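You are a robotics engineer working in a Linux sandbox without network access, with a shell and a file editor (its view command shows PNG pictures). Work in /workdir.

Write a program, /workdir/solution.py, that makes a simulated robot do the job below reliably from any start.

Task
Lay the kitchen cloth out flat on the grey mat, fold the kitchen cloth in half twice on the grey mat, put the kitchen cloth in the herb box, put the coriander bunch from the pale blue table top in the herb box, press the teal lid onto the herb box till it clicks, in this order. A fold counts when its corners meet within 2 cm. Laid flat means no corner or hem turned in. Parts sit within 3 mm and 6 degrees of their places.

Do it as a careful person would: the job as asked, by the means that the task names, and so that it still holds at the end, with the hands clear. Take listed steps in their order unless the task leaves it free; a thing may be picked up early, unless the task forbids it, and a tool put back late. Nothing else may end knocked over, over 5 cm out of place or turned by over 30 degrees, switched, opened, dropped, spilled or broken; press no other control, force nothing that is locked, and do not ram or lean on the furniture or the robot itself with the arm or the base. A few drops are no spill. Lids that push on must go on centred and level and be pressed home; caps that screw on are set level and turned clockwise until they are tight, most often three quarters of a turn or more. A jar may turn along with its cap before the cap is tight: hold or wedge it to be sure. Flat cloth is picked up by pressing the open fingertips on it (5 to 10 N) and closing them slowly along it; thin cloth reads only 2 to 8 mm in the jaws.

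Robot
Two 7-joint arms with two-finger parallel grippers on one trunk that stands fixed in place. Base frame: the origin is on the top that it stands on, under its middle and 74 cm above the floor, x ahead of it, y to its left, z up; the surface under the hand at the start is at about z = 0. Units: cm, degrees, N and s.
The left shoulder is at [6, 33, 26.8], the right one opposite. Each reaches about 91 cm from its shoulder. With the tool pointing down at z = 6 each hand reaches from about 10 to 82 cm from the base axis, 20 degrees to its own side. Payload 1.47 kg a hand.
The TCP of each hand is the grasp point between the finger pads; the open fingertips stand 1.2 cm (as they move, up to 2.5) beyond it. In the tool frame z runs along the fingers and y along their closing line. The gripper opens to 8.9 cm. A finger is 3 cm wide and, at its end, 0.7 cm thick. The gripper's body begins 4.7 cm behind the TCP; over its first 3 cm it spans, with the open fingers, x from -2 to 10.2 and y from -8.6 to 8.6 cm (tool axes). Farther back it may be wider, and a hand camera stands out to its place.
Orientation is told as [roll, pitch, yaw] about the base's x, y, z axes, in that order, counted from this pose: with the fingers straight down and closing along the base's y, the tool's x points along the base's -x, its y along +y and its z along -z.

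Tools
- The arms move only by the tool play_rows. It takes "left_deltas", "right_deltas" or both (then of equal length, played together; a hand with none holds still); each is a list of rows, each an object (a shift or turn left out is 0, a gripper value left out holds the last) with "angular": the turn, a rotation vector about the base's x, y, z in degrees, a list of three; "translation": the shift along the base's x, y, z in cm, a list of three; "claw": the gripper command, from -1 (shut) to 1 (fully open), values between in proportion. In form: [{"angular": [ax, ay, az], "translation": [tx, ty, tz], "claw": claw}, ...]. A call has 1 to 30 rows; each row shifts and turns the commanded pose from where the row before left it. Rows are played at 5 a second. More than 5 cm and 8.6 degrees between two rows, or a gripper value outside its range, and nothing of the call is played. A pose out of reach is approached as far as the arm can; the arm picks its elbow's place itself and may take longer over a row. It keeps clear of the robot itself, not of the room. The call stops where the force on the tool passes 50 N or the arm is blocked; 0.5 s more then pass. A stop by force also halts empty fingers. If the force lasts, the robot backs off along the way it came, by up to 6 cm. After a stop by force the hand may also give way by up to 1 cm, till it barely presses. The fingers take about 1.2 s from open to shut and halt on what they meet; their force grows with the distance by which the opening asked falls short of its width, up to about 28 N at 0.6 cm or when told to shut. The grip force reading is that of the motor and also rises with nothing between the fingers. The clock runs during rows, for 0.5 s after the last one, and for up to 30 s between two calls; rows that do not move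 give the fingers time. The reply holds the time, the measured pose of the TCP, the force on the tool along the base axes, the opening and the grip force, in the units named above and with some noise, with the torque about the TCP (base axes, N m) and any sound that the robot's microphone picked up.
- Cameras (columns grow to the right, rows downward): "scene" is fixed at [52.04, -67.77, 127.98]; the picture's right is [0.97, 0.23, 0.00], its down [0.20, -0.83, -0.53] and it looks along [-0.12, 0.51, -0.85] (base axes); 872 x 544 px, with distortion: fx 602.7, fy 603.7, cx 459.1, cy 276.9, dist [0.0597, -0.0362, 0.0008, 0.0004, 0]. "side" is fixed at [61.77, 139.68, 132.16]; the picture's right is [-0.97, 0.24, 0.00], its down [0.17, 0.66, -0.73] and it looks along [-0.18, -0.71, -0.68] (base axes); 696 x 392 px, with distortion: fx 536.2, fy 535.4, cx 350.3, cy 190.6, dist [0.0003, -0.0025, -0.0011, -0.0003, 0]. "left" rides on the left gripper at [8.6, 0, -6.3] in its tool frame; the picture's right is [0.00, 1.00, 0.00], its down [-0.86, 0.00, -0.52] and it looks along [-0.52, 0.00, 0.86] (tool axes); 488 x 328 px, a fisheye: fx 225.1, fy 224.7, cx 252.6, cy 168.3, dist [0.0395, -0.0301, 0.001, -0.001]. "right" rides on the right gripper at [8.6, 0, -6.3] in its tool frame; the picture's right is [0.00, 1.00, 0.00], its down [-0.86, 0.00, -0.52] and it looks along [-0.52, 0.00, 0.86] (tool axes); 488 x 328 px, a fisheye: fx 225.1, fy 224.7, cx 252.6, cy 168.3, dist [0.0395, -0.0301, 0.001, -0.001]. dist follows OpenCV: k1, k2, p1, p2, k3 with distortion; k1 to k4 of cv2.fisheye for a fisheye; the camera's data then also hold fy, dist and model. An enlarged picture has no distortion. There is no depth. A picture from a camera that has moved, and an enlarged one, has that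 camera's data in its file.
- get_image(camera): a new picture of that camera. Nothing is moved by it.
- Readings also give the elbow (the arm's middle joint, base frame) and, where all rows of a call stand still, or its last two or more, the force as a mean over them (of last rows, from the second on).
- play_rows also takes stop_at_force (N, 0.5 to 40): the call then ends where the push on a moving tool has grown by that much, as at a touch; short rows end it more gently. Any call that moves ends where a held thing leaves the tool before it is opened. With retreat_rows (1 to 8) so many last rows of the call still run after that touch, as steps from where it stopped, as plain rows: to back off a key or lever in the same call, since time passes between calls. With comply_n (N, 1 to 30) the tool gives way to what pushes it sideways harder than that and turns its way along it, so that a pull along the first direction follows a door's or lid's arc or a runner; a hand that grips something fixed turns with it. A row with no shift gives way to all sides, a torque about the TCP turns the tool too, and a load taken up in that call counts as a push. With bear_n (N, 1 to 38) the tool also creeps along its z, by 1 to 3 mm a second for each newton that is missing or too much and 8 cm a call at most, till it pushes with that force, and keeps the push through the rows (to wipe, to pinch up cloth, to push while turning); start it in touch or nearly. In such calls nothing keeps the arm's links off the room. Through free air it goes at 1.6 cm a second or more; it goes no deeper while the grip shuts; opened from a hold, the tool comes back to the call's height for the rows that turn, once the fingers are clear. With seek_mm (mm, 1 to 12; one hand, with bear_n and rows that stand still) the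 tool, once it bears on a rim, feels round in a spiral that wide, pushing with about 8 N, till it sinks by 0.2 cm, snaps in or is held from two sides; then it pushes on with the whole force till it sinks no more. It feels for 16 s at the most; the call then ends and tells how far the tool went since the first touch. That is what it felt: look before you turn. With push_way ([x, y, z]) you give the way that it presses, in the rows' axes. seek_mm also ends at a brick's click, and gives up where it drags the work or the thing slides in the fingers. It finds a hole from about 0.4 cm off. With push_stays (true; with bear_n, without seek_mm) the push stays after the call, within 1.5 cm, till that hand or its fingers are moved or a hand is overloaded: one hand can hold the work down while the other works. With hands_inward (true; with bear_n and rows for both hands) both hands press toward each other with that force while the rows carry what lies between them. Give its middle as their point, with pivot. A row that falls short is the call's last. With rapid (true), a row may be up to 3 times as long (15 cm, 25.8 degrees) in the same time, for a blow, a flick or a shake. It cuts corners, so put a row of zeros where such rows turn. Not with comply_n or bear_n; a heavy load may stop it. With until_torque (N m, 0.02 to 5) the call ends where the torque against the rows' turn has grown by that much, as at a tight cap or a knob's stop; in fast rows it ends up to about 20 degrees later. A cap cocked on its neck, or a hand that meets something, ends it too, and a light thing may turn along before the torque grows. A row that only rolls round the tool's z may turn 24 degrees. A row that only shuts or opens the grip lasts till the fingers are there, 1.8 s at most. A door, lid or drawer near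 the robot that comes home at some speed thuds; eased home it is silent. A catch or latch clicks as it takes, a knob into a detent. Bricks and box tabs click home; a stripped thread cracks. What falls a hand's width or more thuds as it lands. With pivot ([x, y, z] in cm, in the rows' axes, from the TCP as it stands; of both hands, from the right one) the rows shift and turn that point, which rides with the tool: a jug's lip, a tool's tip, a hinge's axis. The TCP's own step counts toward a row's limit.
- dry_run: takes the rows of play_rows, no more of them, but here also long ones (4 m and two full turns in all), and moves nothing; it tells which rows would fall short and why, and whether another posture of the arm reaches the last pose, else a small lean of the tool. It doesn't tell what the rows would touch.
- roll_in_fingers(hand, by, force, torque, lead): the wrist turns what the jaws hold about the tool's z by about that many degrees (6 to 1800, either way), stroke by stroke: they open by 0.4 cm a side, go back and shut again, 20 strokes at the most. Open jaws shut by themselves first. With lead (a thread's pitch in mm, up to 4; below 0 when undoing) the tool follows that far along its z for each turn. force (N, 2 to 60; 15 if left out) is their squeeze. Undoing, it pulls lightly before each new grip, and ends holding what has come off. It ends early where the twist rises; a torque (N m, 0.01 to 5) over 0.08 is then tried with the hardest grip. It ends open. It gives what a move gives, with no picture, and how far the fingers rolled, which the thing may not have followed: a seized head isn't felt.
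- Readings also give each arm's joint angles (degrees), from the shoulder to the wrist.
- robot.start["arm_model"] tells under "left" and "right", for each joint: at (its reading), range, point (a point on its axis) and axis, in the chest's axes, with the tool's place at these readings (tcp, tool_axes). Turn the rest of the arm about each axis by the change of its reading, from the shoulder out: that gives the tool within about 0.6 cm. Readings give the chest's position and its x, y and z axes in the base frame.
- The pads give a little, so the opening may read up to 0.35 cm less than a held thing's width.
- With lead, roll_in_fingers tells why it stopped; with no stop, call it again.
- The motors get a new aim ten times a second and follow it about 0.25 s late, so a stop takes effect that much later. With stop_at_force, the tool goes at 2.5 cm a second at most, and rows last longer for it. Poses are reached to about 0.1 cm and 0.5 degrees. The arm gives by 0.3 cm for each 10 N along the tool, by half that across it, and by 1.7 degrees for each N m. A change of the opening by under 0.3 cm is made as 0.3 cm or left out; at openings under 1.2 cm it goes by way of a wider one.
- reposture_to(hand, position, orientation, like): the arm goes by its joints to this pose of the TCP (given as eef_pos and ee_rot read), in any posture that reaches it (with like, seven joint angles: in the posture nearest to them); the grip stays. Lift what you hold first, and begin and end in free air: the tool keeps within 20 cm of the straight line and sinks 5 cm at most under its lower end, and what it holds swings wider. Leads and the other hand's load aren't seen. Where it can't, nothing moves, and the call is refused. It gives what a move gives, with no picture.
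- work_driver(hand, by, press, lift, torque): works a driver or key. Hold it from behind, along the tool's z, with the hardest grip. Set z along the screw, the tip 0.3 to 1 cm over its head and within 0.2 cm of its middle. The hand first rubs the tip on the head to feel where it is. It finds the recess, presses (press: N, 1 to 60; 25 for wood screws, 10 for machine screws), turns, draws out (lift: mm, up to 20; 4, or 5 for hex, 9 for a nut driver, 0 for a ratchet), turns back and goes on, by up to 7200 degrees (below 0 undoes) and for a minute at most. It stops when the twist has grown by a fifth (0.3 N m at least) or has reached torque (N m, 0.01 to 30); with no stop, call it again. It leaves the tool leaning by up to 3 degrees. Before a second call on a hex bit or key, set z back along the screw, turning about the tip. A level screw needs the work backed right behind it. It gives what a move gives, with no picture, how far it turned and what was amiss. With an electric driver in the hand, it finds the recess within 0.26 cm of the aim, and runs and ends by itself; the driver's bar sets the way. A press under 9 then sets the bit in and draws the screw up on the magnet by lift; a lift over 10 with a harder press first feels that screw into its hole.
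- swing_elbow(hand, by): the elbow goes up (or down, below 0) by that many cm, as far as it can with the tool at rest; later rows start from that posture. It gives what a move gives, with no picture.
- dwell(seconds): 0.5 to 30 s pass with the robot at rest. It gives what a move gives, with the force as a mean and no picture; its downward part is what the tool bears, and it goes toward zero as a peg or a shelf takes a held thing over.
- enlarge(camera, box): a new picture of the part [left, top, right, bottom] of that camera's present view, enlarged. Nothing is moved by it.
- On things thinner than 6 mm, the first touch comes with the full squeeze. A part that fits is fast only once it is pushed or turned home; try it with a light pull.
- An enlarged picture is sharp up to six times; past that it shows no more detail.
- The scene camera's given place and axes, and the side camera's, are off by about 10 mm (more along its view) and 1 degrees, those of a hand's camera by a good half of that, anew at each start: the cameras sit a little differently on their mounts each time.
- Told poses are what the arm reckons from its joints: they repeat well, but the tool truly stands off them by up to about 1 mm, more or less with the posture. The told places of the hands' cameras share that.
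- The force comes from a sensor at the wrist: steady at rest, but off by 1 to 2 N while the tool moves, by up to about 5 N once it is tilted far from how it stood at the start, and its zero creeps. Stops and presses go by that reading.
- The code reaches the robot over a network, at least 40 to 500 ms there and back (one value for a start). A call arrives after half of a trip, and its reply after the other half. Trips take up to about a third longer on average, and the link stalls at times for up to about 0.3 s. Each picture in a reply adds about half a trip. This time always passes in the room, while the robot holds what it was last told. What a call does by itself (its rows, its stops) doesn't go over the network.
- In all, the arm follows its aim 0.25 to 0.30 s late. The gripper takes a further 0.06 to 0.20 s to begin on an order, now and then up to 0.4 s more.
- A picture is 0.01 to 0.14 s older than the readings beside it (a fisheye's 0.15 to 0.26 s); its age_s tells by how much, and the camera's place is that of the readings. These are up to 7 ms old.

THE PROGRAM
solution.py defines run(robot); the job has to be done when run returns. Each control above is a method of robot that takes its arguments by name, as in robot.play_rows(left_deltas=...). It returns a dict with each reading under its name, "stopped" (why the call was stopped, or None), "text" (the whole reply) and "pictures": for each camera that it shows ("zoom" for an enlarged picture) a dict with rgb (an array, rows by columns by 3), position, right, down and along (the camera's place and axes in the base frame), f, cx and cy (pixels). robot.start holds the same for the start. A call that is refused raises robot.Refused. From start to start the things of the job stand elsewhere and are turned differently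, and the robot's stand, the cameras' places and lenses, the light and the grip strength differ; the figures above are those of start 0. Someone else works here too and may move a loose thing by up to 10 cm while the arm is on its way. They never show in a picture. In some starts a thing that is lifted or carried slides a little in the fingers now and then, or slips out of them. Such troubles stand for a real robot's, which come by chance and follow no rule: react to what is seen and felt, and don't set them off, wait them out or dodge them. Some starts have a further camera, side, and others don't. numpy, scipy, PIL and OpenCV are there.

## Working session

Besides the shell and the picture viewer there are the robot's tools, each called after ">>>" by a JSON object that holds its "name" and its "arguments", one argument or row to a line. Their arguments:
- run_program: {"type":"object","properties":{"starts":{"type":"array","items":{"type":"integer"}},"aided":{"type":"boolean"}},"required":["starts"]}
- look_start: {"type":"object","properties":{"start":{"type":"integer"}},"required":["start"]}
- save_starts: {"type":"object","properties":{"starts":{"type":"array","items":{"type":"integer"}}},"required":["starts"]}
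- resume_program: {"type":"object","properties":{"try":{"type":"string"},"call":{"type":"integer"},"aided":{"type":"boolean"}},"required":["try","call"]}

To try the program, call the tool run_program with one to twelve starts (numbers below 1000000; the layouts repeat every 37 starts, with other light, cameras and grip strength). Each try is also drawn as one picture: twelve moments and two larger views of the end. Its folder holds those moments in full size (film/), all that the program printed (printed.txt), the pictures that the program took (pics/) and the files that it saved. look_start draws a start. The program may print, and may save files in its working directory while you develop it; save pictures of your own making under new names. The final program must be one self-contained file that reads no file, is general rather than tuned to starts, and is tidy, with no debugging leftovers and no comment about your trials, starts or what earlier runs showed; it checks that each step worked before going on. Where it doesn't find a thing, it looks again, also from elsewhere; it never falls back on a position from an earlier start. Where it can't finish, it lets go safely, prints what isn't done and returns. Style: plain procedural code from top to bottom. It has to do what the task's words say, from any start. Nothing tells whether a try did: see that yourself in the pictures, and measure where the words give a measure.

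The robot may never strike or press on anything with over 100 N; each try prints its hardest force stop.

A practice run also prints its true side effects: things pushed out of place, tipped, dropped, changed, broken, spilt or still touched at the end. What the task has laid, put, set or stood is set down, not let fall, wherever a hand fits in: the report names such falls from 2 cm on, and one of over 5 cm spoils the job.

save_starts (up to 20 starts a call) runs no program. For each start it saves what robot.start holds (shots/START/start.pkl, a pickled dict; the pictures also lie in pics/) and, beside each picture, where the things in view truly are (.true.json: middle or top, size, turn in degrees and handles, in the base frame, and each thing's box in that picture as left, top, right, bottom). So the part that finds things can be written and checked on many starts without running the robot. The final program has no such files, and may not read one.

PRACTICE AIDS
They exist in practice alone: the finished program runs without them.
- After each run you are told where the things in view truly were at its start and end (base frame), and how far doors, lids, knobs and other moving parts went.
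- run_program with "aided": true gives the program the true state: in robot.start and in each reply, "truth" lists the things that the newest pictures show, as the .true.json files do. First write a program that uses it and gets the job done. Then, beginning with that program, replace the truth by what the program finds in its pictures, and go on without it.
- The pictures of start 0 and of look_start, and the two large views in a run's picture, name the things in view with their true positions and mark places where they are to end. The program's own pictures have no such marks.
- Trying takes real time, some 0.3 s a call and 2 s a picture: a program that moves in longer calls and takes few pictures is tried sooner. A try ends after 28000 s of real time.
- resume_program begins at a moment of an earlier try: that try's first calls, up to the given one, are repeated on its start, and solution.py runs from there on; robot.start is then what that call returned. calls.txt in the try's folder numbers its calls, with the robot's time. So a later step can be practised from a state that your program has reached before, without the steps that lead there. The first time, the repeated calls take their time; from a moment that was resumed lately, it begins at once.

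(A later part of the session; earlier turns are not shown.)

```bash
cd /workdir/dev; cat cloth.py
```

```text
import itertools, re
from core import *

CLOTH_SIZE = (32.5, 25.5)
DIAGONAL = 41.4
CHECK = 4.0
PINCH = 6.5
INWARD = {"left": -1.0, "right": 1.0}
FACING = {"left": -270.0, "right": -90.0}


def tidied(mask, radius):
    disc = cv2.getStructuringElement(cv2.MORPH_ELLIPSE, (2 * int(radius) + 1,) * 2)
    return cv2.morphologyEx(cv2.morphologyEx(mask.astype(np.uint8), cv2.MORPH_CLOSE, disc), cv2.MORPH_OPEN, disc) > 0


def cloth_mask(view):
    rgb = cv2.GaussianBlur(view["rgb"], (0, 0), 0.08 / view["step"] + 0.3)
    light, warm, red = tones(rgb)
    plain = view["seen"] & (warm < 0.35) & (light > 4)
    warm, red = warm - np.percentile(warm[plain], 75), red - np.percentile(red[plain], 75)
    checks = (red > 0.62) & view["seen"] & (light > 3.4)
    near = ndimage.distance_transform_edt(~checks) * view["step"] < 3.6
    mask = (warm > 0.33) & (red > 0.08) & near & view["seen"]
    labels, count = ndimage.label(tidied(mask, 0.3 / view["step"]))
    if not count:
        return None
    index = np.arange(1, count + 1)
    mix = np.minimum(ndimage.sum(checks, labels, index), ndimage.sum(red < 0.5, labels, index))
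    if mix.max() * view["step"] ** 2 < 8:
        return None
    return ndimage.binary_fill_holes(labels == index[mix.argmax()])


def outline_of(view, mask):
    """The mask's outline as world points 0.1 cm apart, counter-clockwise."""
    contours, _ = cv2.findContours(mask.astype(np.uint8), cv2.RETR_EXTERNAL, cv2.CHAIN_APPROX_NONE)
    pixels = max(contours, key=len)[:, 0]
    points = ndimage.gaussian_filter1d(view["xy"][pixels[:, 1], pixels[:, 0]], 1.5, axis=0, mode="wrap")
    if cv2.contourArea(points.astype(np.float32), oriented=True) < 0:
        points = points[::-1]
    run = np.r_[0, np.cumsum(np.linalg.norm(np.diff(points, axis=0), axis=1))]
    return np.stack([np.interp(np.arange(0, run[-1], 0.1), run, column) for column in points.T], axis=1)


def cross(a, b):
    return a[..., 0] * b[..., 1] - a[..., 1] * b[..., 0]


def find_tips(view, mask, outline):
    """The outline's convex tips; 'clean' tells how much each looks like one bare corner of the cloth."""
    ahead, behind = np.roll(outline, -25, axis=0) - outline, np.roll(outline, 25, axis=0) - outline
    opening = np.degrees(np.arctan2(cross(ahead, behind), np.sum(ahead * behind, axis=1))) % 360
    peaks = np.flatnonzero((opening < 145) & (opening == ndimage.minimum_filter1d(opening, 35, mode="wrap")))
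    red = ndimage.gaussian_filter(tones(view["rgb"])[2], 0.2 / view["step"])
    slope = np.gradient(red, axis=0) + 1j * np.gradient(red, axis=1)
    inside = ndimage.distance_transform_edt(mask) * view["step"] > 0.55
    tips = []
    for peak in peaks:
        sides, rough = [], 0.0
        for way in (1, -1):
            points = outline[(peak + way * np.arange(6, 42)) % len(outline)]
            _, spread, axes = np.linalg.svd(points - points.mean(axis=0), full_matrices=False)
            sides.append(axes[0] * np.sign(axes[0] @ (points[-1] - points[0])))
            rough = max(rough, spread[1] / 6)
        angle = (heading(sides[1]) - heading(sides[0])) % 360
        inward = towards(heading(sides[0]) + angle / 2)
        patch = slope[inside & (np.linalg.norm(view["xy"] - outline[peak], axis=-1) < 6)]
        grain = np.sum(patch ** 4 / (np.abs(patch) ** 2 + 1e-12)) / (np.sum(np.abs(patch) ** 2) + 1e-9)
        aligned = -np.real(grain * np.exp(-4j * np.radians(heading(inward))))
        clean = np.clip(aligned / 0.6, 0, 1) * np.exp(-((angle - 87) / 28) ** 2 - (rough / 0.25) ** 2)
        tips.append({"at": outline[peak], "inward": inward, "sides": sides, "angle": angle, "clean": clean,
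                     "aligned": aligned, "rough": rough})
    return tips


def check_runs_on(view, tip, size=12.0):
    """How well the check pattern at a tip carries on into the cloth, as it does where no other layer covers it."""
    red = ndimage.gaussian_filter(tones(view["rgb"])[2], 0.15 / view["step"])
    ticks = np.arange(0.6, 0.6 + size, 0.25)
    blocks = round(size / CHECK)
    best = -1.0
    for first, second, scale in itertools.product(range(-12, 13, 3), range(-12, 13, 3), (0.95, 1.0, 1.05)):
        axes = np.array([towards(heading(tip["inward"]) + angle) for angle in (first - 45, second + 45)])
        points = tip["at"] + scale * np.stack(np.meshgrid(ticks, ticks, indexing="ij"), axis=-1) @ axes
        patch = ndimage.map_coordinates(red, np.moveaxis(points - view["xy"][0, 0], -1, 0) / view["step"], order=1)
        wave = np.exp(2j * np.pi * ticks / CHECK)
        waves = np.array([(patch * along).reshape(blocks, -1, blocks, len(ticks) // blocks).mean(axis=(1, 3))
                          for along in (wave[:, None], wave[None])])
        waves = waves / np.maximum(np.abs(waves), 0.06)
        best = max(best, np.real(waves * np.conj(waves[:, :1, :1])).min(axis=0).mean())
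    return best


def read_cloth(view):
    mask = cloth_mask(view)
    if mask is None:
        return None
    outline = outline_of(view, mask)
    centre, size, angle = cv2.minAreaRect(outline.astype(np.float32))
    if size[0] < size[1]:
        size, angle = size[::-1], angle + 90
    whole = not np.any(ndimage.binary_dilation(mask, iterations=3) & ~ndimage.binary_erosion(view["seen"]))
    return {"view": view, "mask": mask, "outline": outline, "tips": find_tips(view, mask, outline), "whole": whole,
            "area": mask.sum() * view["step"] ** 2, "centre": np.array(centre), "size": np.array(size), "angle": angle}


def fit_sides(outline, centre, angle, size):
    """The four straight sides that follow most of an outline, and how far the outline stays from each corner."""
    def misfit(values, stiffness):
        corners = values.reshape(4, 2)
        sides = np.roll(corners, -1, axis=0) - corners
        ways = sides / np.linalg.norm(sides, axis=1, keepdims=True)
        outside = cross(outline[::4, None] - corners, ways).max(axis=1)
        return np.r_[softened(outside, 0.25), stiffness * (sides[0] + sides[2]), 0.1 * stiffness * sides[0] @ ways[1]]

    corners = centre + (np.array([[1, 1], [-1, 1], [-1, -1], [1, -1]]) * size / 2) @ frame_of(angle)
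    for stiffness in (3.0, 0.2):
        corners = optimize.least_squares(misfit, corners.ravel(), args=(stiffness,)).x.reshape(4, 2)
    long, short = corners[[0, 3]].mean(axis=0) - corners[1:3].mean(axis=0), corners[:2].mean(axis=0) - corners[2:].mean(axis=0)
    return {"centre": corners.mean(axis=0), "angle": heading(long), "size": np.linalg.norm([long, short], axis=1),
            "corners": corners, "diagonals": np.linalg.norm(corners[:2] - corners[2:], axis=1),
            "gaps": np.linalg.norm(outline[None] - corners[:, None], axis=2).min(axis=1)}


def cloth_places(pictures):
    """Where wide pictures show the cloth."""
    shapes = [read_cloth(top_view(corrected(picture), now["mat"]["centre"] + [0, 12], 42, 1.0, 0.25)) for picture in pictures]
    return [shape["centre"] for shape in shapes if shape and shape["area"] > 60]


def see_cloth(guess, half=26.0, z=0.6):
    """The cloth's shape as seen from above; the search widens if it is not where it was expected."""
    middle = now["mat"]["centre"]
    elsewhere = [middle + [-8, 32], middle, middle + [8, 30], middle + [-6, -12]]
    for _ in range(7):
        picture = corrected(look("left", guess, half, z))
        shape = read_cloth(top_view(picture, guess, half, z, 0.12))
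        if shape and shape["whole"]:
            return dict(shape, box=fit_sides(shape["outline"], shape["centre"], shape["angle"], shape["size"]))
        places = cloth_places([shoot("left")]) or [elsewhere[0]]
        guess, half, elsewhere = places[0], 27.0, elsewhere[1:] + elsewhere[:1]
    raise Trouble("the cloth is not to be seen")


def ground_at(xy):
    mat = now["mat"]
    return MAT_Z * np.all(np.abs((xy - mat["centre"]) @ frame_of(mat["angle"]).T) < mat["size"] / 2)


def finger_reach(width):
    """How far the fingertips stand beyond the grasp point."""
    return 2.5 - 1.3 * (width / FULL_WIDTH) ** 1.5


def grip_pose(hand, xy, yaw, width, period=180.0, lean=(0, 0)):
    """The pose in which the fingertips, opened this wide, just meet the cloth at this place."""
    pose = aim(hand, xy, 3.0, yaw, lean, period)
    axes = axes_of(pose)
    height = ground_at(xy) + 0.2 + np.abs(axes[2, :2]) @ [1.5, width / 2 + 0.7]
    pose[:3] = np.r_[xy, height] - finger_reach(width) * axes[:, 2]
    return pose


def come_down(poses, width):
    travel({hand: raised(pose, pose[2] + 3.5) for hand, pose in poses.items()}, height=10, width=width)
    move({hand: [pose] for hand, pose in poses.items()}, speed=8)


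def pinch(grips, width, ways=None, shut=0.0):
    """Press the open fingertips on the cloth and close them along it; given a way, the finger on that side stays put."""
    shifts = {hand: ways[hand] * width / 2 if ways else np.zeros(2) for hand in grips}
    come_down({hand: grip - np.r_[shifts[hand], 0, 0, 0, 0] for hand, grip in grips.items()}, width)
    play({hand: [STILL] * 2 for hand in grips}, bear_n=10)
    play({hand: [{"claw": claw_for(step), "translation": [*shift / 6, 0.001]} for step in np.linspace(width, shut, 7)[1:]] + [STILL]
          for hand, shift in shifts.items()}, bear_n=10)
    need_hold(grips)


def spread(ways, widths, pull=0.0):
    """With the shut fingertips pressed on the cloth, draw one out the given way; the other follows by the pull only."""
    steps = {hand: np.linspace(0, widths[hand], 10) for hand in ways}
    play({hand: [STILL] * 2 for hand in ways}, bear_n=8)
    play({hand: [{"claw": claw_for(after), "translation": [*(((after - before) / 2 + pull / 9) * way),
                                                            finger_reach(after) - finger_reach(before)]}
                 for before, after in zip(steps[hand], steps[hand][1:])] + [STILL] for hand, way in ways.items()}, bear_n=10)


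def holds(hand):
    return width_of(hand) > 0.015 and now["reading"][hand + "_gripper_force"] > 8


def need_hold(hands):
    if not all(holds(hand) for hand in hands):
        raise Trouble("the cloth is not in the fingers")


def let_go(hands, width=4.4):
    if width:
        set_jaws(hands, width)
    move({hand: [backed(pose_of(hand), 8)] for hand in hands})


def put_cloth_down():
    """Bring whatever the hands still hold of the cloth down on to the mat, and let go of it."""
    holders = [hand for hand in HANDS if holds(hand)]
    for hand in HANDS:
        if hand not in holders:
            let_go([hand], FULL_WIDTH)
            travel({hand: park_pose(hand)})
    middle = now["mat"]["centre"]
    if any(pose_of(hand)[2] > 6 for hand in holders):
        gap = max(hand_gap(), 26) if len(holders) == 2 else 0
        yaws = {hand: pose_of(hand)[3] for hand in HANDS}
        steps = [pair_poses(middle + [shift, 0], gap, 0, z, yaws) for shift, z in ((-6, 24), (6, 5))]
        move({hand: [step[hand] for step in steps] for hand in holders}, speed=15)
    if holders:
        let_go(holders)


def pair_poses(middle, gap, turn, z, yaws, lean=(0, 0)):
    """Poses of both hands, a gap apart on a line turned so far from the y axis."""
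    half = gap / 2 * towards(90 + turn)
    return {"left": aim("left", middle + half, z, yaws["left"] + turn, lean),
            "right": aim("right", middle - half, z, yaws["right"] + turn, lean)}


def through(steps):
    return {hand: [step[hand] for step in steps] for hand in HANDS}


def pick_up(shape):
    """Pinch the cloth near a tip of its outline with the left hand, and lift it."""
    def grip_at(tip):
        return grip_pose("left", tip["at"] + 3 * tip["inward"], heading(tip["inward"]), 5.0)

    def cost(tip):
        return strain("left", grip_at(tip)) - tip["clean"] - np.linalg.norm(tip["at"] - shape["centre"]) / 12

    grip = grip_at(min(shape["tips"], key=cost))
    pinch({"left": grip}, 5.0)
    top = hang_pose("left")
    move({"left": [aim("left", grip, 18, grip[3]), aim("left", (2 * grip[:2] + top[:2]) / 3, 42, grip[3])]})


def hang_place():
    return np.array([35.0, np.clip(now["mat"]["centre"][1], 6, 30)])


def hang_pose(hand, shift=0.0, z=57.0, twist=0.0):
    pose = aim(hand, hang_place() + [7, -6 * INWARD[hand]], 57, FACING[hand] - INWARD[hand] * twist, (0, 40 * INWARD[hand]))
    return pose + [shift - 7, 0, z - 57, 0, 0, 0]


def side_pose(hand, point, back):
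    """The hand held level with its camera on top, pointing at a point from this far back."""
    way = 105 * INWARD[hand]
    return backed(np.r_[point, way - 180, 88 * towards(way)], back)


def hanging_tips(views, index):
    """The downward tips of the hanging cloth in one view; the other views show what lies behind it."""
    logs = [np.log(cv2.GaussianBlur(view["rgb"], (0, 0), 1.0) + 8) for view in views]
    warm = [log[..., 0] - log[..., 2] for log in logs]
    change = np.min([np.abs(logs[index] - log).max(axis=-1) for log in logs if log is not logs[index]], axis=0)
    view = views[index]
    plain = np.median(np.min(warm, axis=0)[view["seen"]])
    mask = (warm[index] - np.min(warm, axis=0) > 0.22) | (change > 0.15) & (warm[index] > plain + 0.6)
    labels, count = ndimage.label(tidied(mask & view["seen"], 0.15 / view["step"]))
    if not count:
        return []
    mask = ndimage.binary_fill_holes(labels == 1 + np.bincount(labels.ravel())[1:].argmax())
    if mask.sum() * view["step"] ** 2 < 10:
        return []
    hidden = view["xy"][~view["seen"]]
    tips = [tip for tip in find_tips(view, mask, outline_of(view, mask))
            if tip["inward"][1] > 0.2 and np.all(np.linalg.norm(hidden - tip["at"], axis=1) > 0.5)]
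    return sorted(tips, key=lambda tip: tip["at"][1])[:4]


def meeting_point(starts, ends):
    """The point nearest to several rays, and its greatest distance from them."""
    across = np.array([np.eye(3) - np.outer(unit(end - start), unit(end - start)) for start, end in zip(starts, ends)])
    point = np.linalg.solve(across.sum(axis=0), np.einsum("nij,nj->i", across, starts))
    return point, np.linalg.norm(np.einsum("nij,nj->ni", across, point - starts), axis=1).max()


def lowest_tip(pictures, shifts, origin, axes):
    """The lowest tip of the cloth, from pictures with the cloth shifted along x, and the way from it into the cloth."""
    views = [plane_view(picture, [0, 30], 26, 0.12, origin, axes) for picture in pictures]
    offsets = np.outer(shifts, [1.0, 0, 0])
    found = []
    for tips in itertools.product(*(hanging_tips(views, index) for index in range(len(views)))):
        point, miss = meeting_point(pictures[0]["position"] - offsets,
                                    origin + np.array([tip["at"] for tip in tips]) @ axes - offsets)
        if miss < 1.0 and np.linalg.norm((point - origin)[:2]) < 15 and point[2] > 5:
            found.append((point[2] + 6 * miss, point, unit(sum(tip["inward"] for tip in tips)) @ axes))
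    return min(found, key=lambda entry: entry[0])[1:] if found else None


def watch_pose(hand):
    return side_pose(hand, np.r_[hang_place(), 28], 21)


def find_lowest(taker, height, twist):
    """Show the hanging cloth to the other hand's camera, in other ways if need be, till its lowest tip is found."""
    holder, watch = other(taker), watch_pose(taker)
    move({taker: [watch], holder: [hang_pose(holder, -7, height, twist)]}, speed=20, widths={taker: FULL_WIDTH})
    if now["reading"][taker + "_elbow"][2] < 48:
        now["reading"] = now["robot"].swing_elbow(hand=taker, by=30)
    for drop, turn, shifts in ((0, twist, (-7, 0, 7)), (0, (twist + 60) % 70 - 25, (7, 0, -7)), (9, twist, (-7, 0, 7))):
        pictures = []
        for shift in shifts:
            if pictures or drop or turn != twist:
                move({holder: [hang_pose(holder, shift, height - drop, turn)]}, speed=7)
            rest(2.0 if pictures else 3.5)
            pictures.append(corrected(shoot(taker)))
        found = lowest_tip(pictures, shifts, np.r_[hang_place(), 0], np.array([axes_of(watch)[:, 1], [0, 0, 1]]))
        if found:
            return found[0] - hang_pose(holder, 0, height - drop)[:3], found[1], turn
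    raise Trouble("no tip of the hanging cloth is to be seen")


def take_lowest(taker, depth, height, twist):
    """Let the cloth hang from the other hand and take its lowest tip this deep; tells how long it hung."""
    holder = other(taker)
    drop, inward, twist = find_lowest(taker, height, twist)
    top = hang_pose(holder, np.clip(2 - drop[0], -7, 7), min(57, 23 - drop[2]), twist)
    point = top[:3] + drop + depth * inward
    move({holder: [top], taker: [side_pose(taker, point, 14)]}, speed=7)
    rest(1.5)
    move({taker: [side_pose(taker, point, 1)]}, speed=10)
    set_jaws([taker], 0)
    return np.linalg.norm(drop)


def hand_gap():
    return np.linalg.norm(pose_of("left")[:3] - pose_of("right")[:3])


def swing_round(stations, gap):
    """Take both hands through pairs of poses while they keep this gap, so that the cloth between them stays slack."""
    steps, before = [], {hand: pose_of(hand) for hand in HANDS}
    for after in stations:
        for share in np.linspace(0, 1, 7)[1:]:
            step = {hand: before[hand] + share * (after[hand] - before[hand]) for hand in HANDS}
            line = step["left"][:3] - step["right"][:3]
            for hand in HANDS:
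                step[hand][:3] -= INWARD[hand] * (gap * unit(line) - line) / 2
            steps.append(step)
        before = after
    move(through(steps), speed=15)


def hand_over(taker):
    """Swing the hand that took the lowest tip up beside the other one, which then lets the cloth fall straight."""
    holder, gap = other(taker), max(hand_gap() - 3, 21)
    level = {hand: aim(hand, hang_place() - [0, INWARD[hand] * gap / 2], 42, FACING[hand], (0, 40 * INWARD[hand]))
             for hand in HANDS}
    top = hang_pose(taker, -3, 56)
    beside = aim(holder, top[:2] - [0, INWARD[holder] * 0.9 * gap], 56 - 0.43 * gap, FACING[holder], (0, 35 * INWARD[holder]))
    swing_round([level, {taker: top, holder: beside}], gap)
    set_jaws([holder], FULL_WIDTH)
    move({holder: [backed(pose_of(holder), 8)]})


def stretch(middle, gap, z, yaws):
    """Draw the hands apart in small steps until the cloth between them is taut; gives the gap that just spans it."""
    def pull():
        return (force_on("right")[1] - force_on("left")[1]) / 2

    slack = pull()
    for _ in range(10):
        gap += 0.9
        move(through([pair_poses(middle, gap, 0, z, yaws)]), speed=4)
        need_hold(HANDS)
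        if pull() - slack > 0.7:
            return gap - 0.2 - (pull() - slack) / 3
    return gap


def hold_diagonal(holder, passes):
    """Pass the cloth from hand to hand by its lowest tip until the hands hold opposite corners."""
    depth, misses = 1.8, 0
    while misses < 3 and passes < 5:
        taker = other(holder)
        length = take_lowest(taker, depth, 57 if passes else 50, (0, 40, -20)[misses])
        need_hold([holder])
        if not holds(taker) or passes and width_of(taker) > 0.6 and not misses:
            depth, misses = 0.9 if holds(taker) else 2.3, misses + 1
            let_go([taker], FULL_WIDTH)
        elif passes and length > 32.5:
            return
        else:
            hand_over(taker)
            holder, passes, depth, misses = taker, passes + 1, 1.8, 0
    raise Trouble("the cloth does not come to hang from one corner")


def lay_triangle(free):
    """Trail the cloth, held by its diagonal, on to the mat; one hand lets go and finds the tip of the upper half."""
    middle, gap = now["mat"]["centre"] + [0, 2], hand_gap()
    swing_round([pair_poses(middle - [8, 0], gap - 3, 0, 29, FACING)], gap - 3)
    slope = ((-15, 27), (-9, 22), (2, 10), (8, 5.5), (13, 5))
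    move(through([pair_poses(middle + [x, 0], gap + 3.3, 0, z, FACING) for x, z in slope]), speed=15)
    let_go([free])
    travel({free: view_pose(free, middle - [0, 9 * INWARD[free]], 36, -180 + 60 * INWARD[free])}, width=FULL_WIDTH)
    view = top_view(corrected(shoot(free, middle + [2, 0], 17)), middle + [2, 0], 19, 0.7, 0.12)
    shape = read_cloth(view)
    tips = [dict(tip, upper=check_runs_on(view, tip)) for tip in (shape["tips"] if shape else [])
            if tip["inward"][0] > 0.5 and abs(tip["at"][1] - middle[1]) < 14 and 50 < tip["angle"] < 130]
    tips.sort(key=lambda tip: -tip["upper"])
    if tips and tips[0]["upper"] > min(0.85, tips[1]["upper"] + 0.4 if tips[1:] else 1):
        return tips[0]
    return None


def corner_grips(hand, place, way):
    """The two poses, half a turn apart, for a pinch that ends at this place and closes along this way."""
    return [grip_pose(hand, place, heading(way) + turn, PINCH, 360) for turn in (90, -90)]


def plan_lay(grips, ways, way):
    """How to hang the cloth from a long edge and trail it over the mat, this way along x; hands with ways are yet to pinch."""
    middle, line = now["mat"]["centre"] + [2, 0], grips["left"][:2] - grips["right"][:2]
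    centre, turn = grips["right"][:2] + line / 2, wrap(heading(line) - 90)
    gap = min(np.linalg.norm(line) - 0.5, CLOTH_SIZE[0] - 8)
    start, end = middle + [-0.5 - 20.5 * way, 0], middle + [8.5 * way, 0]
    yaws = {hand: grips[hand][3] - turn * (hand in ways) for hand in HANDS}
    lift = [{hand: aim(hand, centre + share * (start - centre) - INWARD[hand] * gap / 2 * towards(90 + turn * (1 - share)),
                       z, yaws[hand] + (1 - share) * (grips[hand][3] - yaws[hand]), (1 - share) * grips[hand][4:])
             for hand in HANDS} for share, z in ((0.05, 10), (0.3, 18), (0.5, 23), (0.75, 26), (1, 27))]
    paths = through([grips, *lift, pair_poses(end, gap, 0, 3, yaws)])
    cost = abs(turn) / 150 + sum(strain(hand, path[0]) + 0.5 * strain(hand, path[-1]) for hand, path in paths.items())
    jump = max(np.abs(np.diff(path, axis=0)[:, 3]).max() for path in paths.values())
    if jump > 120 or clearance(*paths.values()) < 0:
        cost = np.inf
    return {"grips": {hand: grips[hand] for hand in ways}, "ways": ways, "lift": lift, "yaws": yaws, "start": start,
            "end": end, "gap": gap, "cost": cost, "turn": turn}


def lay_cloth(plan):
    """Pinch up, hang and trail the cloth; the fingers open along the pinched corners, which smooths them out again."""
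    start, end, yaws = plan["start"], plan["end"], plan["yaws"]
    way = unit(end - start)
    pinch(plan["grips"], PINCH, plan["ways"])
    move(through(plan["lift"]), speed=15)
    gap = stretch(start, plan["gap"], 27, yaws)
    slope = ((start + 5 * way, 22), (end - 7 * way, 7.5))
    steps = [pair_poses(place, gap, 0, z, yaws) for place, z in slope]
    outward = {hand: -inward @ frame_of(-plan["turn"]) for hand, inward in plan["ways"].items()}
    places = {hand: end - [0, INWARD[hand] * gap / 2] + (hand not in outward) * 2 * way for hand in HANDS}
    steps.append({hand: aim(hand, places[hand], 5.2, yaws[hand]) for hand in HANDS})
    steps.append({hand: grip_pose(hand, places[hand] - 2 * outward.get(hand, np.zeros(2)), yaws[hand], 0, 360) for hand in HANDS})
    move(through(steps), speed=15)
    spread(outward, dict.fromkeys(outward, PINCH + 1), 1.5)
    let_go(HANDS, PINCH + 1)


def open_out(shape):
    """Get the corners of a long edge of the heap into the hands, by way of its diagonal, and lay it out from them."""
    pick_up(shape)
    holder, passes, free = "left", 0, "left"
    for _ in range(5):
        hold_diagonal(holder, passes)
        tip = lay_triangle(free)
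        holder, passes, held = other(free), int(tip is not None), pose_of(other(free))
        if tip and (tip["at"][1] - now["mat"]["centre"][1] - 2) * INWARD[free] < 0:
            short, long = (towards(heading(tip["inward"]) + turn * INWARD[free]) for turn in (-45, 45))
            way = unit(short + 0.15 * long)
            plan = min((plan_lay({holder: held, free: grip}, {free: way}, -1)
                        for grip in corner_grips(free, tip["at"] + 0.3 * short + 1.3 * long + PINCH * way, way)),
                       key=lambda plan: plan["cost"])
            if plan["cost"] < 8:
                return lay_cloth(plan)
        move({holder: [raised(held, 22), aim(holder, (held[:2] + 2 * hang_place()) / 3, 46, held[3])], free: [park_pose(free)]})
        free = holder if tip else free
    raise Trouble("no corner of the cloth comes to lie bare")


def implied_tips(shape):
    """Tips at the corners that the sides of a nearly open cloth point to, which stand in for corners that are turned in."""
    box = shape["box"]
    if shape["area"] < 0.75 * np.prod(CLOTH_SIZE):
        return []
    outline = np.vstack([np.linspace(a, b, int(10 * np.linalg.norm(b - a)), endpoint=False)
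                         for a, b in zip(box["corners"], np.roll(box["corners"], -1, axis=0))])
    tips = find_tips(shape["view"], shape["mask"], outline)
    gaps = [np.linalg.norm(shape["outline"] - tip["at"], axis=1).min() for tip in tips]
    return [dict(tip, clean=0.6 * tip["clean"] * np.exp(-(gap / 3) ** 2)) for tip, gap in zip(tips, gaps)]


def best_edge(shape):
    """The best plan to lay the cloth anew, with the same face up, from the bare corners of a long edge; None if there is none."""
    best, most = None, 0.0
    for tips, way in itertools.product(itertools.permutations(shape["tips"] + implied_tips(shape), 2), (-1, 1)):
        line = tips[0]["at"] - tips[1]["at"]
        clean = min(0.4, *(tip["clean"] for tip in tips))
        slant = max(abs(wrap(heading(tip["inward"]) - heading(line) - way * angle)) for tip, angle in zip(tips, (135, 45)))
        if abs(np.linalg.norm(line) - CLOTH_SIZE[0] + 1) > 2.5 or slant > 25 or clean < 0.08:
            continue
        ways = {hand: tip["inward"] for hand, tip in zip(HANDS, tips)}
        for grips in itertools.product(*(corner_grips(hand, tip["at"] + 7.8 * ways[hand], ways[hand])
                                         for hand, tip in zip(HANDS, tips))):
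            plan = plan_lay(dict(zip(HANDS, grips)), ways, way)
            merit = clean / (1 + plan["cost"] / 2)
            if plan["cost"] < 6 and merit > most:
                best, most = plan, merit
    return best


def lies_open(shape, slack):
    """Whether the cloth lies spread out on the mat, with its long side along y and its size right within the slack."""
    box, mat = shape["box"], now["mat"]
    inside = np.abs((box["corners"] - mat["centre"]) @ frame_of(mat["angle"]).T) < mat["size"] / 2 + 0.7
    return (np.all(np.abs(box["size"] - CLOTH_SIZE) < slack + 0.2) and shape["area"] > np.prod(np.subtract(CLOTH_SIZE, slack))
            and inside.all() and abs(wrap(box["angle"] - 90, 180)) < 15)


def pull_corners(box, first):
    """Smooth two opposite corners outward, and draw the diagonal between them out to its length."""
    frame, grips, ways, widths = frame_of(box["angle"]), {}, {}, {}
    for hand, index in zip(HANDS, sorted((first, first + 2), key=lambda index: -box["corners"][index, 1])):
        corner = box["corners"][index]
        way = ways[hand] = unit(np.sign((corner - box["centre"]) @ frame.T) @ frame)
        widths[hand] = 6.0 if box["gaps"][index] > 0.45 else 0.0
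        lean = aim(hand, corner - (5 - widths[hand] / 2) * way, 3, heading(way) - 90)[4:]
        grips[hand] = grip_pose(hand, corner - 6 * way, heading(way) - 90, 0, lean=lean)
    come_down(grips, 0)
    spread(ways, widths, np.clip(DIAGONAL + 0.2 - box["diagonals"][first], 0, 3.5) / 2)
    let_go(HANDS, None)


def flatten(guess):
    """Work the cloth out until it lies flat and square on the mat; gives its shape."""
    lays = pulls = 0
    for _ in range(24):
        shape = see_cloth(guess)
        box, guess = shape["box"], now["mat"]["centre"]
        faults = DIAGONAL - box["diagonals"] + np.maximum(box["gaps"][:2], box["gaps"][2:])
        if lies_open(shape, 0.5) and box["gaps"].max() < 1.0 and np.ptp(box["diagonals"]) < 1.0 + 0.4 * pulls:
            return shape
        try:
            if lies_open(shape, 2.5) and box["gaps"].max() < (3.0, 2.0, 1.0, 1.0, 0)[pulls]:
                pulls += 1
                pull_corners(box, faults.argmax())
                continue
            plan = best_edge(shape) if lays < 6 else None
            lays, pulls = lays + 1 if plan else 0, 0
            lay_cloth(plan) if plan else open_out(shape)
        except Trouble:
            put_cloth_down()
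    raise Trouble("the cloth does not come to lie flat")
```

```bash
cd /workdir/dev; cat folds.py sight.py things.py
```

```text
from cloth import *


def tip_pose(hand, xy, z, yaw, lean=0.0, roll=0.0):
    """The shut fingertips at this place; the hand leans along its closing line and rolls about it."""
    pose = aim(hand, xy, z + 2.5, *yaw_and_lean(Rotation.from_euler("ZXY", [yaw, lean, roll], degrees=True)))
    pose[:3] = np.r_[xy, z] - finger_reach(0) * axes_of(pose)[:, 2]
    return pose


def fold_lengthwise(box):
    """Pinch up both ends of the long middle line and trail the two hanging halves down on to the mat, one on the other."""
    turn, gap, hang = wrap(box["angle"] - 90, 180), box["size"][0] - 3.2, box["size"][1] / 2 - 2.2
    start = now["mat"]["centre"] * [0, 1] + [17, 0]

    def both(middle, z, turn=0.0, lean=0.0):
        return {hand: tip_pose(hand, middle - INWARD[hand] * (gap - 0.3) / 2 * towards(90 + turn), z, FACING[hand] + turn,
                               -INWARD[hand] * lean) for hand in HANDS}

    pinch({hand: grip_pose(hand, box["centre"] - INWARD[hand] * gap / 2 * towards(90 + turn), FACING[hand] + turn, 4.4, 360)
           for hand in HANDS}, 4.4)
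    move(through([both(box["centre"], hang + 5, turn), both(start, hang + 4, 0, 30)]), speed=12)
    rest(1)
    need_hold(HANDS)
    slope = ((1, hang + 1.3, 30), (19, hang - 1.5, 25), (25, 4, 25), (28, 1.3, 35))
    move(through([both(start + [run, 0], z, 0, lean) for run, z, lean in slope]), speed=14)
    let_go(HANDS, 1.5)


def fold_across(box):
    """Pinch up both layers at the middle of the fold and brush the hanging halves along the mat before laying them down."""
    turn = wrap(box["angle"] - 90, 180)
    place = box["centre"] + (box["size"][1] / 2 - 2.2) * towards(turn)
    start = np.minimum(now["mat"]["centre"] + [10, -16], [43.5, np.inf])
    pinch({"left": grip_pose("left", place, turn - 180, FULL_WIDTH, 360)}, FULL_WIDTH)
    move({"left": [tip_pose("left", place, 20, turn - 180, 0, 25), tip_pose("left", start, 19, -180, 30, 25)]}, speed=10)
    rest(1)
    need_hold(["left"])
    slope = ((1, 16.6, 30), (22, 13.4, 30), (28.5, 4.5, 35), (32, 1.8, 50))
    move({"left": [tip_pose("left", start + [0, run], z, -180, lean, 25) for run, z, lean in slope]}, speed=14)
    let_go(["left"], 2.0)
from folds import *

BOX_SIZE = (22.6, 17.6)
BOX_Z = 7.0
LID_SIZE = (22.8, 17.8)
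LID_Z = 1.1
BUNCH_Z = 1.9


def box_field(rgb):
    """High on the cream rim of the box and low on what lies around it."""
    light, warm, _ = tones(rgb)
    return (light + 2.5 * np.minimum(warm, 0.8 - warm)) / 0.25


def fit_box(picture, centre, angle):
    """The rectangle of the rim's outer edge near a rough one, and how many points of that edge bear it out."""
    values, size = np.r_[centre, angle, 1.0], np.array(BOX_SIZE)

    def misfit(values):
        return np.r_[softened(side_misfit(points, sides, values[:2], values[2], values[3] * size), 0.1), 5 * (values[3] - 1)]

    for reach in (1.0, 0.6):
        points, sides = edge_points(picture, box_field, values[:2], values[2], values[3] * size, BOX_Z, reach, 0.25)
        values = optimize.least_squares(misfit, values, x_scale="jac").x
    support = np.bincount(sides[np.abs(misfit(values)[:-1]) < 0.12], minlength=4)
    points, normals, _ = side_points(size, 1.5, 0.5)
    rings = [np.c_[values[:2] + (points + out * normals) @ frame_of(values[2]), np.full(len(points), BOX_Z)] for out in (-0.6, 1.2)]
    inner, outer = (tones(sample(picture, ring[None])[0])[1] for ring in rings)
    cream = np.percentile(inner, 15) - np.percentile(outer, 25)
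    return {"centre": values[:2], "angle": values[2], "support": support.sum() * (support.min() > 4) * (0.04 < cream < 0.3)}


def find_box(picture, guess, half):
    """The middle and the turn of the box's rim, or None."""
    view = top_view(picture, guess, half, BOX_Z, 0.4)
    matches = match_rectangle(view, cv2.GaussianBlur(box_field(view["rgb"]), (0, 0), 0.6), BOX_SIZE, 0.5)
    box = max((fit_box(picture, centre, angle) for centre, angle, _ in matches[:5]), key=lambda box: box["support"])
    return box if box["support"] > 80 else None


def find_lid(picture, guess, half):
    """The pose of the lid's plate, which may lie aslant, or None."""
    view = top_view(picture, guess, half + 12, LID_Z, 0.15)
    _, warm, red = tones(cv2.GaussianBlur(view["rgb"], (0, 0), 0.8))
    labels, count = ndimage.label(tidied(view["seen"] & (red < -0.33) & (warm - red < 0.35), 3))
    if not count:
        return None
    mask = ndimage.binary_fill_holes(labels == 1 + np.bincount(labels.ravel())[1:].argmax())
    outline = outline_of(view, mask)[::3]
    centre, size, angle = cv2.minAreaRect(outline.astype(np.float32))
    free = ndimage.distance_transform_edt(np.pad(view["seen"], 1))[1:-1, 1:-1] * view["step"]
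    hull = cv2.convexHull(outline.astype(np.float32))
    outer = np.array([cv2.pointPolygonTest(hull, point.tolist(), True) for point in outline]) < 0.25
    outline = outline[outer & (ndimage.map_coordinates(free, ((outline - view["xy"][0, 0]) / view["step"]).T, order=1) > 0.7)]
    if min(size) < 12 or len(outline) < 150:
        return None
    rays = np.c_[outline, np.full(len(outline), LID_Z)] - picture["position"]

    def misfit(pose, slack):
        axes = axes_of(pose)
        start, ways = (picture["position"] - pose[:3]) @ axes, rays @ axes
        beyond = np.abs(start[:2] - ways[:, :2] * start[2] / ways[:, 2:]) - np.divide(LID_SIZE, 2) + 1.8
        outside = np.linalg.norm(np.maximum(beyond, 0), axis=1) + np.minimum(beyond.max(axis=1), 0) - 1.8
        return np.r_[softened(outside, slack), 0.03 * slack ** 0.5 * pose[4:]]

    pose = np.r_[centre, LID_Z, angle + 90 * (size[0] < size[1]), 0, 0]
    for slack in (2.0, 0.5, 0.15):
        pose = optimize.least_squares(misfit, pose, args=(slack,), x_scale="jac").x
    if np.median(np.abs(misfit(pose, 1.0))) > 0.15 or not -0.5 < pose[2] < 12 or np.linalg.norm(pose[4:]) > 45:
        return None
    return {"centre": pose[:2], "z": pose[2], "angle": pose[3], "lean": pose[4:]}


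def find_bunch(picture, guess, half):
    """The coriander's middle and its way from the stalks to the leaves, or None."""
    view = top_view(picture, guess, half + 6, BUNCH_Z, 0.15)
    _, warm, red = tones(cv2.GaussianBlur(view["rgb"], (0, 0), 1.0))
    green = view["seen"] & (warm - red > 0.4) & (red < -0.05) & (warm > 0.1)
    labels, count = ndimage.label(tidied(green, 3))
    found = []
    for index in range(1, count + 1):
        leaves = view["xy"][labels == index]
        middle = leaves.mean(axis=0)
        if len(leaves) < 400:
            continue
        spread, axes = np.linalg.svd((leaves - middle) / np.sqrt(len(leaves)), full_matrices=False)[1:]
        along, across = np.moveaxis((view["xy"] - middle) @ axes.T, -1, 0)
        stalks = [np.mean((warm - red)[(np.abs(across) < 0.8) & (np.abs(along + 6.5 * sign) < 1.2)]) for sign in (1, -1)]
        way = axes[0] * np.sign(stalks[0] - stalks[1])
        misfit = np.abs(np.log(spread / [2.6, 1.35])).sum()
        if misfit < 0.7:
            found.append({"centre": middle - 3 * way, "angle": heading(way), "misfit": misfit})
    return min(found, key=lambda bunch: bunch["misfit"], default=None)
from sight import *

HOVER = 13.0


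def hand_for(xy):
    return "left" if xy[1] > now["mat"]["centre"][1] - 10 else "right"


def reaches(hand, xy):
    """Whether the hand can work at this place with its fingers straight down."""
    return 28 < np.linalg.norm(xy - shoulder(hand)[:2]) < 68


def scout(finder, guess, name):
    """Look for a thing from high up: first where it is expected, then all round the mat."""
    around = now["mat"]["centre"] + np.array([[10, -32], [15, 35], [-16, -28], [0, 0], [-10, 35], [18, -15]])
    for place in (guess, *around):
        found = finder(corrected(look(hand_for(place), place)), place, 26)
        if found:
            return found
    raise Trouble(f"the {name} is not to be seen")


def close_in(hand, finder, found, hover_for):
    """Hover over a thing with the hand open, and follow it until a picture from there confirms its place."""
    for _ in range(4):
        hover = hover_for(found)
        hover[:3] += 3 * axes_of(hover)[:, 0]
        travel({hand: hover}, height=17, width=FULL_WIDTH)
        before, found = found, finder(corrected(shoot(hand)), found["centre"], 11)
        if not found:
            break
        if np.linalg.norm(found["centre"] - before["centre"]) < 1.2:
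            return found
    raise Trouble("a thing is no longer where it was seen")


def easiest(hand, thing, z, lean=(0, 0), near=None):
    """The easier of the two poses over a thing with the jaws across it; with near, a small turn from that yaw counts too."""
    poses = [aim(hand, thing["centre"], z, thing["angle"] + flip, lean) for flip in (0, 180)]
    return min(poses, key=lambda pose: strain(hand, pose) + (0 if near is None else abs(pose[3] - near) / 400))


def need_grip(hand, least, most):
    if not least < width_of(hand) < most:
        raise Trouble("a thing is not in the fingers")


def lower(hand, z, force=3.0):
    """Go straight down to this height at most, and stop at a touch."""
    move({hand: [raised(pose_of(hand), z)]}, stop_at_force=force)


def let_go_safely():
    """Set down whatever a hand still holds, right where it is, and take the hands up."""
    for hand in HANDS:
        if holds(hand):
            lower(hand, 2.8)
            set_jaws([hand], min(width_of(hand) + 3, FULL_WIDTH))
        pose = pose_of(hand)
        if pose[2] < 17:
            move({hand: [aim(hand, pose, 19, pose[3], pose[4:])]}, speed=12)


def in_box(points, box, margin):
    local = np.abs((points - box["centre"]) @ frame_of(box["angle"]).T)
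    return np.all(local < np.divide(BOX_SIZE, 2) - margin)


def stow_cloth(piece, box):
    """Gather the folded cloth from its last fold and set it down in the box with its corners trailing."""
    inward = -towards(90 + wrap(piece["angle"] - 90, 180))
    place = piece["centre"] + (FULL_WIDTH - 0.6 - piece["size"][0] / 2) * inward
    plans = []
    for hand, turn, flip in itertools.product(HANDS, (90, -90), (0, 180)):
        way = towards(box["angle"] + flip)
        grip = grip_pose(hand, place, heading(inward) + turn, FULL_WIDTH, 360)
        path = [tip_pose(hand, box["centre"] - run * way, z, heading(way) + turn) for run, z in ((-7, 18), (-7, 9), (-2, 5), (0, 2))]
        plans.append((strain(hand, grip) + strain(hand, path[-1]) + abs(grip[3] - path[0][3]) / 400, hand, grip, path, way))
    _, hand, grip, path, way = min(plans, key=lambda plan: plan[0])
    travel({other(hand): park_pose(other(hand))})
    pinch({hand: grip}, FULL_WIDTH, {hand: inward})
    move({hand: [raised(grip, 20), path[0]]}, speed=14)
    rest(1)
    need_hold([hand])
    move({hand: path[1:]}, speed=8)
    move({hand: [path[-1] - [*(2.5 * way), 1.2, 0, 0, 0]]}, speed=3, widths={hand: 5.5})
    let_go([hand], None)


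def clear_of_box(pose, box):
    """Whether a low hand, its camera and the coriander in it stay off the box."""
    return not any(in_box(pose[:2] + run * axes_of(pose)[:2, 0], box, -3.5) for run in (-7, 0, 10))


def take_bunch(bunch, box):
    """Grip the coriander by its middle with the right hand; the lower finger of a leaning hand stays put meanwhile."""
    def grip_for(bunch):
        grips = [grip_pose("right", bunch["centre"], bunch["angle"] + flip, 5.5, 360) for flip in (0, 180)]
        return min(grips, key=lambda grip: strain("right", grip) - 3 * clear_of_box(grip, box))

    if in_box(bunch["centre"], box, -3):
        grip = grip_for(bunch) + [0, 0, 3, 0, 0, 0]
        travel({"right": backed(grip, 10)}, height=17, width=FULL_WIDTH)
    else:
        grip = grip_for(close_in("right", find_bunch, bunch, lambda bunch: backed(grip_for(bunch), 10)))
    across = axes_of(grip)[:, 1]
    wide = grip + np.r_[across * np.clip(4 * across[2], -1, 1), 0, 0, 0]
    move({"right": [backed(wide, 6)]}, speed=12, widths={"right": 7.5})
    move({"right": [wide]}, stop_at_force=6)
    move({"right": [pose_of("right") + grip - wide]}, speed=2.5, widths={"right": 5.5})
    set_jaws(["right"], 0)
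    need_grip("right", 2.0, 6.0)


def carry_bunch(bunch, box):
    """Lay the coriander along the middle of the box; if it lies too near the arm for a level grip, only draw it out."""
    travel({"left": park_pose("left")})
    take_bunch(bunch, box)
    grip, base = pose_of("right"), shoulder("right")[:2]
    if np.linalg.norm(grip[4:]) > 9 and np.linalg.norm(grip[:2] - base) < 28:
        spots = [np.r_[base + 30 * towards(angle), grip[2] + 0.8, grip[3:]] for angle in range(20, 80, 5)]
        spot = min(spots, key=lambda spot: np.linalg.norm(spot - grip) - 50 * clear_of_box(spot, box))
        move({"right": [raised(grip, spot[2]), spot]}, speed=8)
        lower("right", grip[2], 4.0)
        place = spot[:2]
    else:
        move({"right": [raised(grip, grip[2] + 2)]}, speed=6)
        need_grip("right", 2.0, 6.0)
        travel({"right": easiest("right", box, 11, near=grip[3])}, height=12.5)
        need_grip("right", 2.0, 6.0)
        lower("right", 2.6, 4.0)
        place = box["centre"]
    let_go(["right"], width_of("right") + 2.0)
    return place


def stow_bunch(box):
    """Put the coriander in the box, and again if a look does not show it inside; gives the box."""
    guess = now["mat"]["centre"] + [-16, -28]
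    for _ in range(9):
        bunch = scout(find_bunch, guess, "coriander")
        box = scout(find_box, box["centre"], "box")
        if in_box(bunch["centre"] + np.outer([-7.5, 7.5], towards(bunch["angle"])), box, 0.3):
            return box
        try:
            guess = carry_bunch(bunch, box)
        except Trouble:
            let_go_safely()
            guess = (bunch["centre"] + box["centre"]) / 2
    raise Trouble("the coriander does not come to lie in the box")


def take_lid(hand, lid):
    """Feel for the lid's plate, take the handle just above it and lift; gives the height at which it would stand on the table."""
    def grip_for(lid):
        return easiest(hand, lid, lid["z"], lid["lean"] * (np.linalg.norm(lid["lean"]) > 7))

    grip = grip_for(close_in(hand, find_lid, lid, lambda lid: backed(grip_for(lid), HOVER)))
    move({hand: [backed(grip, 6)]}, speed=12, widths={hand: 5.0})
    move({hand: [backed(grip, 0.5)]}, stop_at_force=3)
    move({hand: [backed(pose_of(hand), 0.8)]})
    set_jaws([hand], 0)
    need_grip(hand, 1.2, 2.2)
    pose = pose_of(hand)
    move({hand: [raised(pose, pose[2] + 2 + 0.2 * np.linalg.norm(pose[4:]))]}, speed=8)


def lid_spot(box):
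    """A place on the mat, clear of the box, that both hands reach."""
    middle = now["mat"]["centre"]
    spots = middle + np.array(list(itertools.product((0, -3, 3), (0, -3, 3, -6, 6))))
    return max(spots, key=lambda spot: sum(reaches(hand, spot) for hand in HANDS) + min(np.linalg.norm(spot - box["centre"]), 31) / 4)


def bring_lid(hand, spot, yaw):
    """Carry the lid to a spot, turning and levelling it only once it is under way."""
    pose = pose_of(hand)
    move({hand: [aim(hand, pose[:2] + 0.5 * (spot - pose[:2]), pose[2], pose[3]), aim(hand, spot, pose[2], yaw)]}, speed=16)
    need_grip(hand, 1.2, 2.2)


def set_lid_down(hand, spot):
    bring_lid(hand, spot, easiest(hand, {"centre": spot, "angle": pose_of(hand)[3]}, 5, near=pose_of(hand)[3])[3])
    move({hand: [raised(pose_of(hand), 6.5)]}, speed=10)
    lower(hand, 3.0)
    let_go([hand], 5.0)


def press_lid(hand, box):
    """Set the held lid on the box and press it, harder and harder, until it clicks; if it does not, lift it off again."""
    top = easiest(hand, box, BOX_Z + 7, near=pose_of(hand)[3])
    if np.linalg.norm(pose_of(hand)[:2] - box["centre"]) > 45:
        bring_lid(hand, lid_spot(box), top[3])
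    move({hand: [raised(pose_of(hand), top[2]), top]}, speed=14)
    need_grip(hand, 1.2, 2.2)
    move({hand: [raised(top, top[2] - 1.5)]}, speed=6)
    lower(hand, BOX_Z + 2)
    for force in (14, 25, 34):
        need_grip(hand, 1.2, 2.2)
        play({hand: [STILL] * 8}, bear_n=force)
        if re.search(r"heard:.*(snap|click)", now["reading"]["text"]):
            let_go([hand], 5.0)
            return True
    move({hand: [top]}, speed=8)
    return False


def close_box(box):
    """Press the lid on the box; a lid that no one hand can bring there, or that does not click, goes by way of the mat."""
    guess = now["mat"]["centre"] + [15, 35]
    for _ in range(9):
        lid = scout(find_lid, guess, "lid")
        guess = lid["centre"]
        hand = max(HANDS, key=lambda hand: 2 * reaches(hand, lid["centre"]) + reaches(hand, box["centre"])
                   + 0.5 * (hand == hand_for(lid["centre"])))
        closer = hand == "right" or reaches(hand, box["centre"])
        ready = closer and reaches(hand, lid["centre"]) and lid["z"] < 2.5
        try:
            if ready:
                box = scout(find_box, box["centre"], "box")
            travel({other(hand): park_pose(other(hand), box["centre"])})
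            if ready:
                box = close_in(hand, find_box, box, lambda box: easiest(hand, box, BOX_Z + HOVER))
            take_lid(hand, lid)
            guess = lid_spot(box)
            if ready and press_lid(hand, box):
                return box
            set_lid_down(hand, guess)
        except Trouble:
            let_go_safely()
    raise Trouble("the lid does not click on the box")
```

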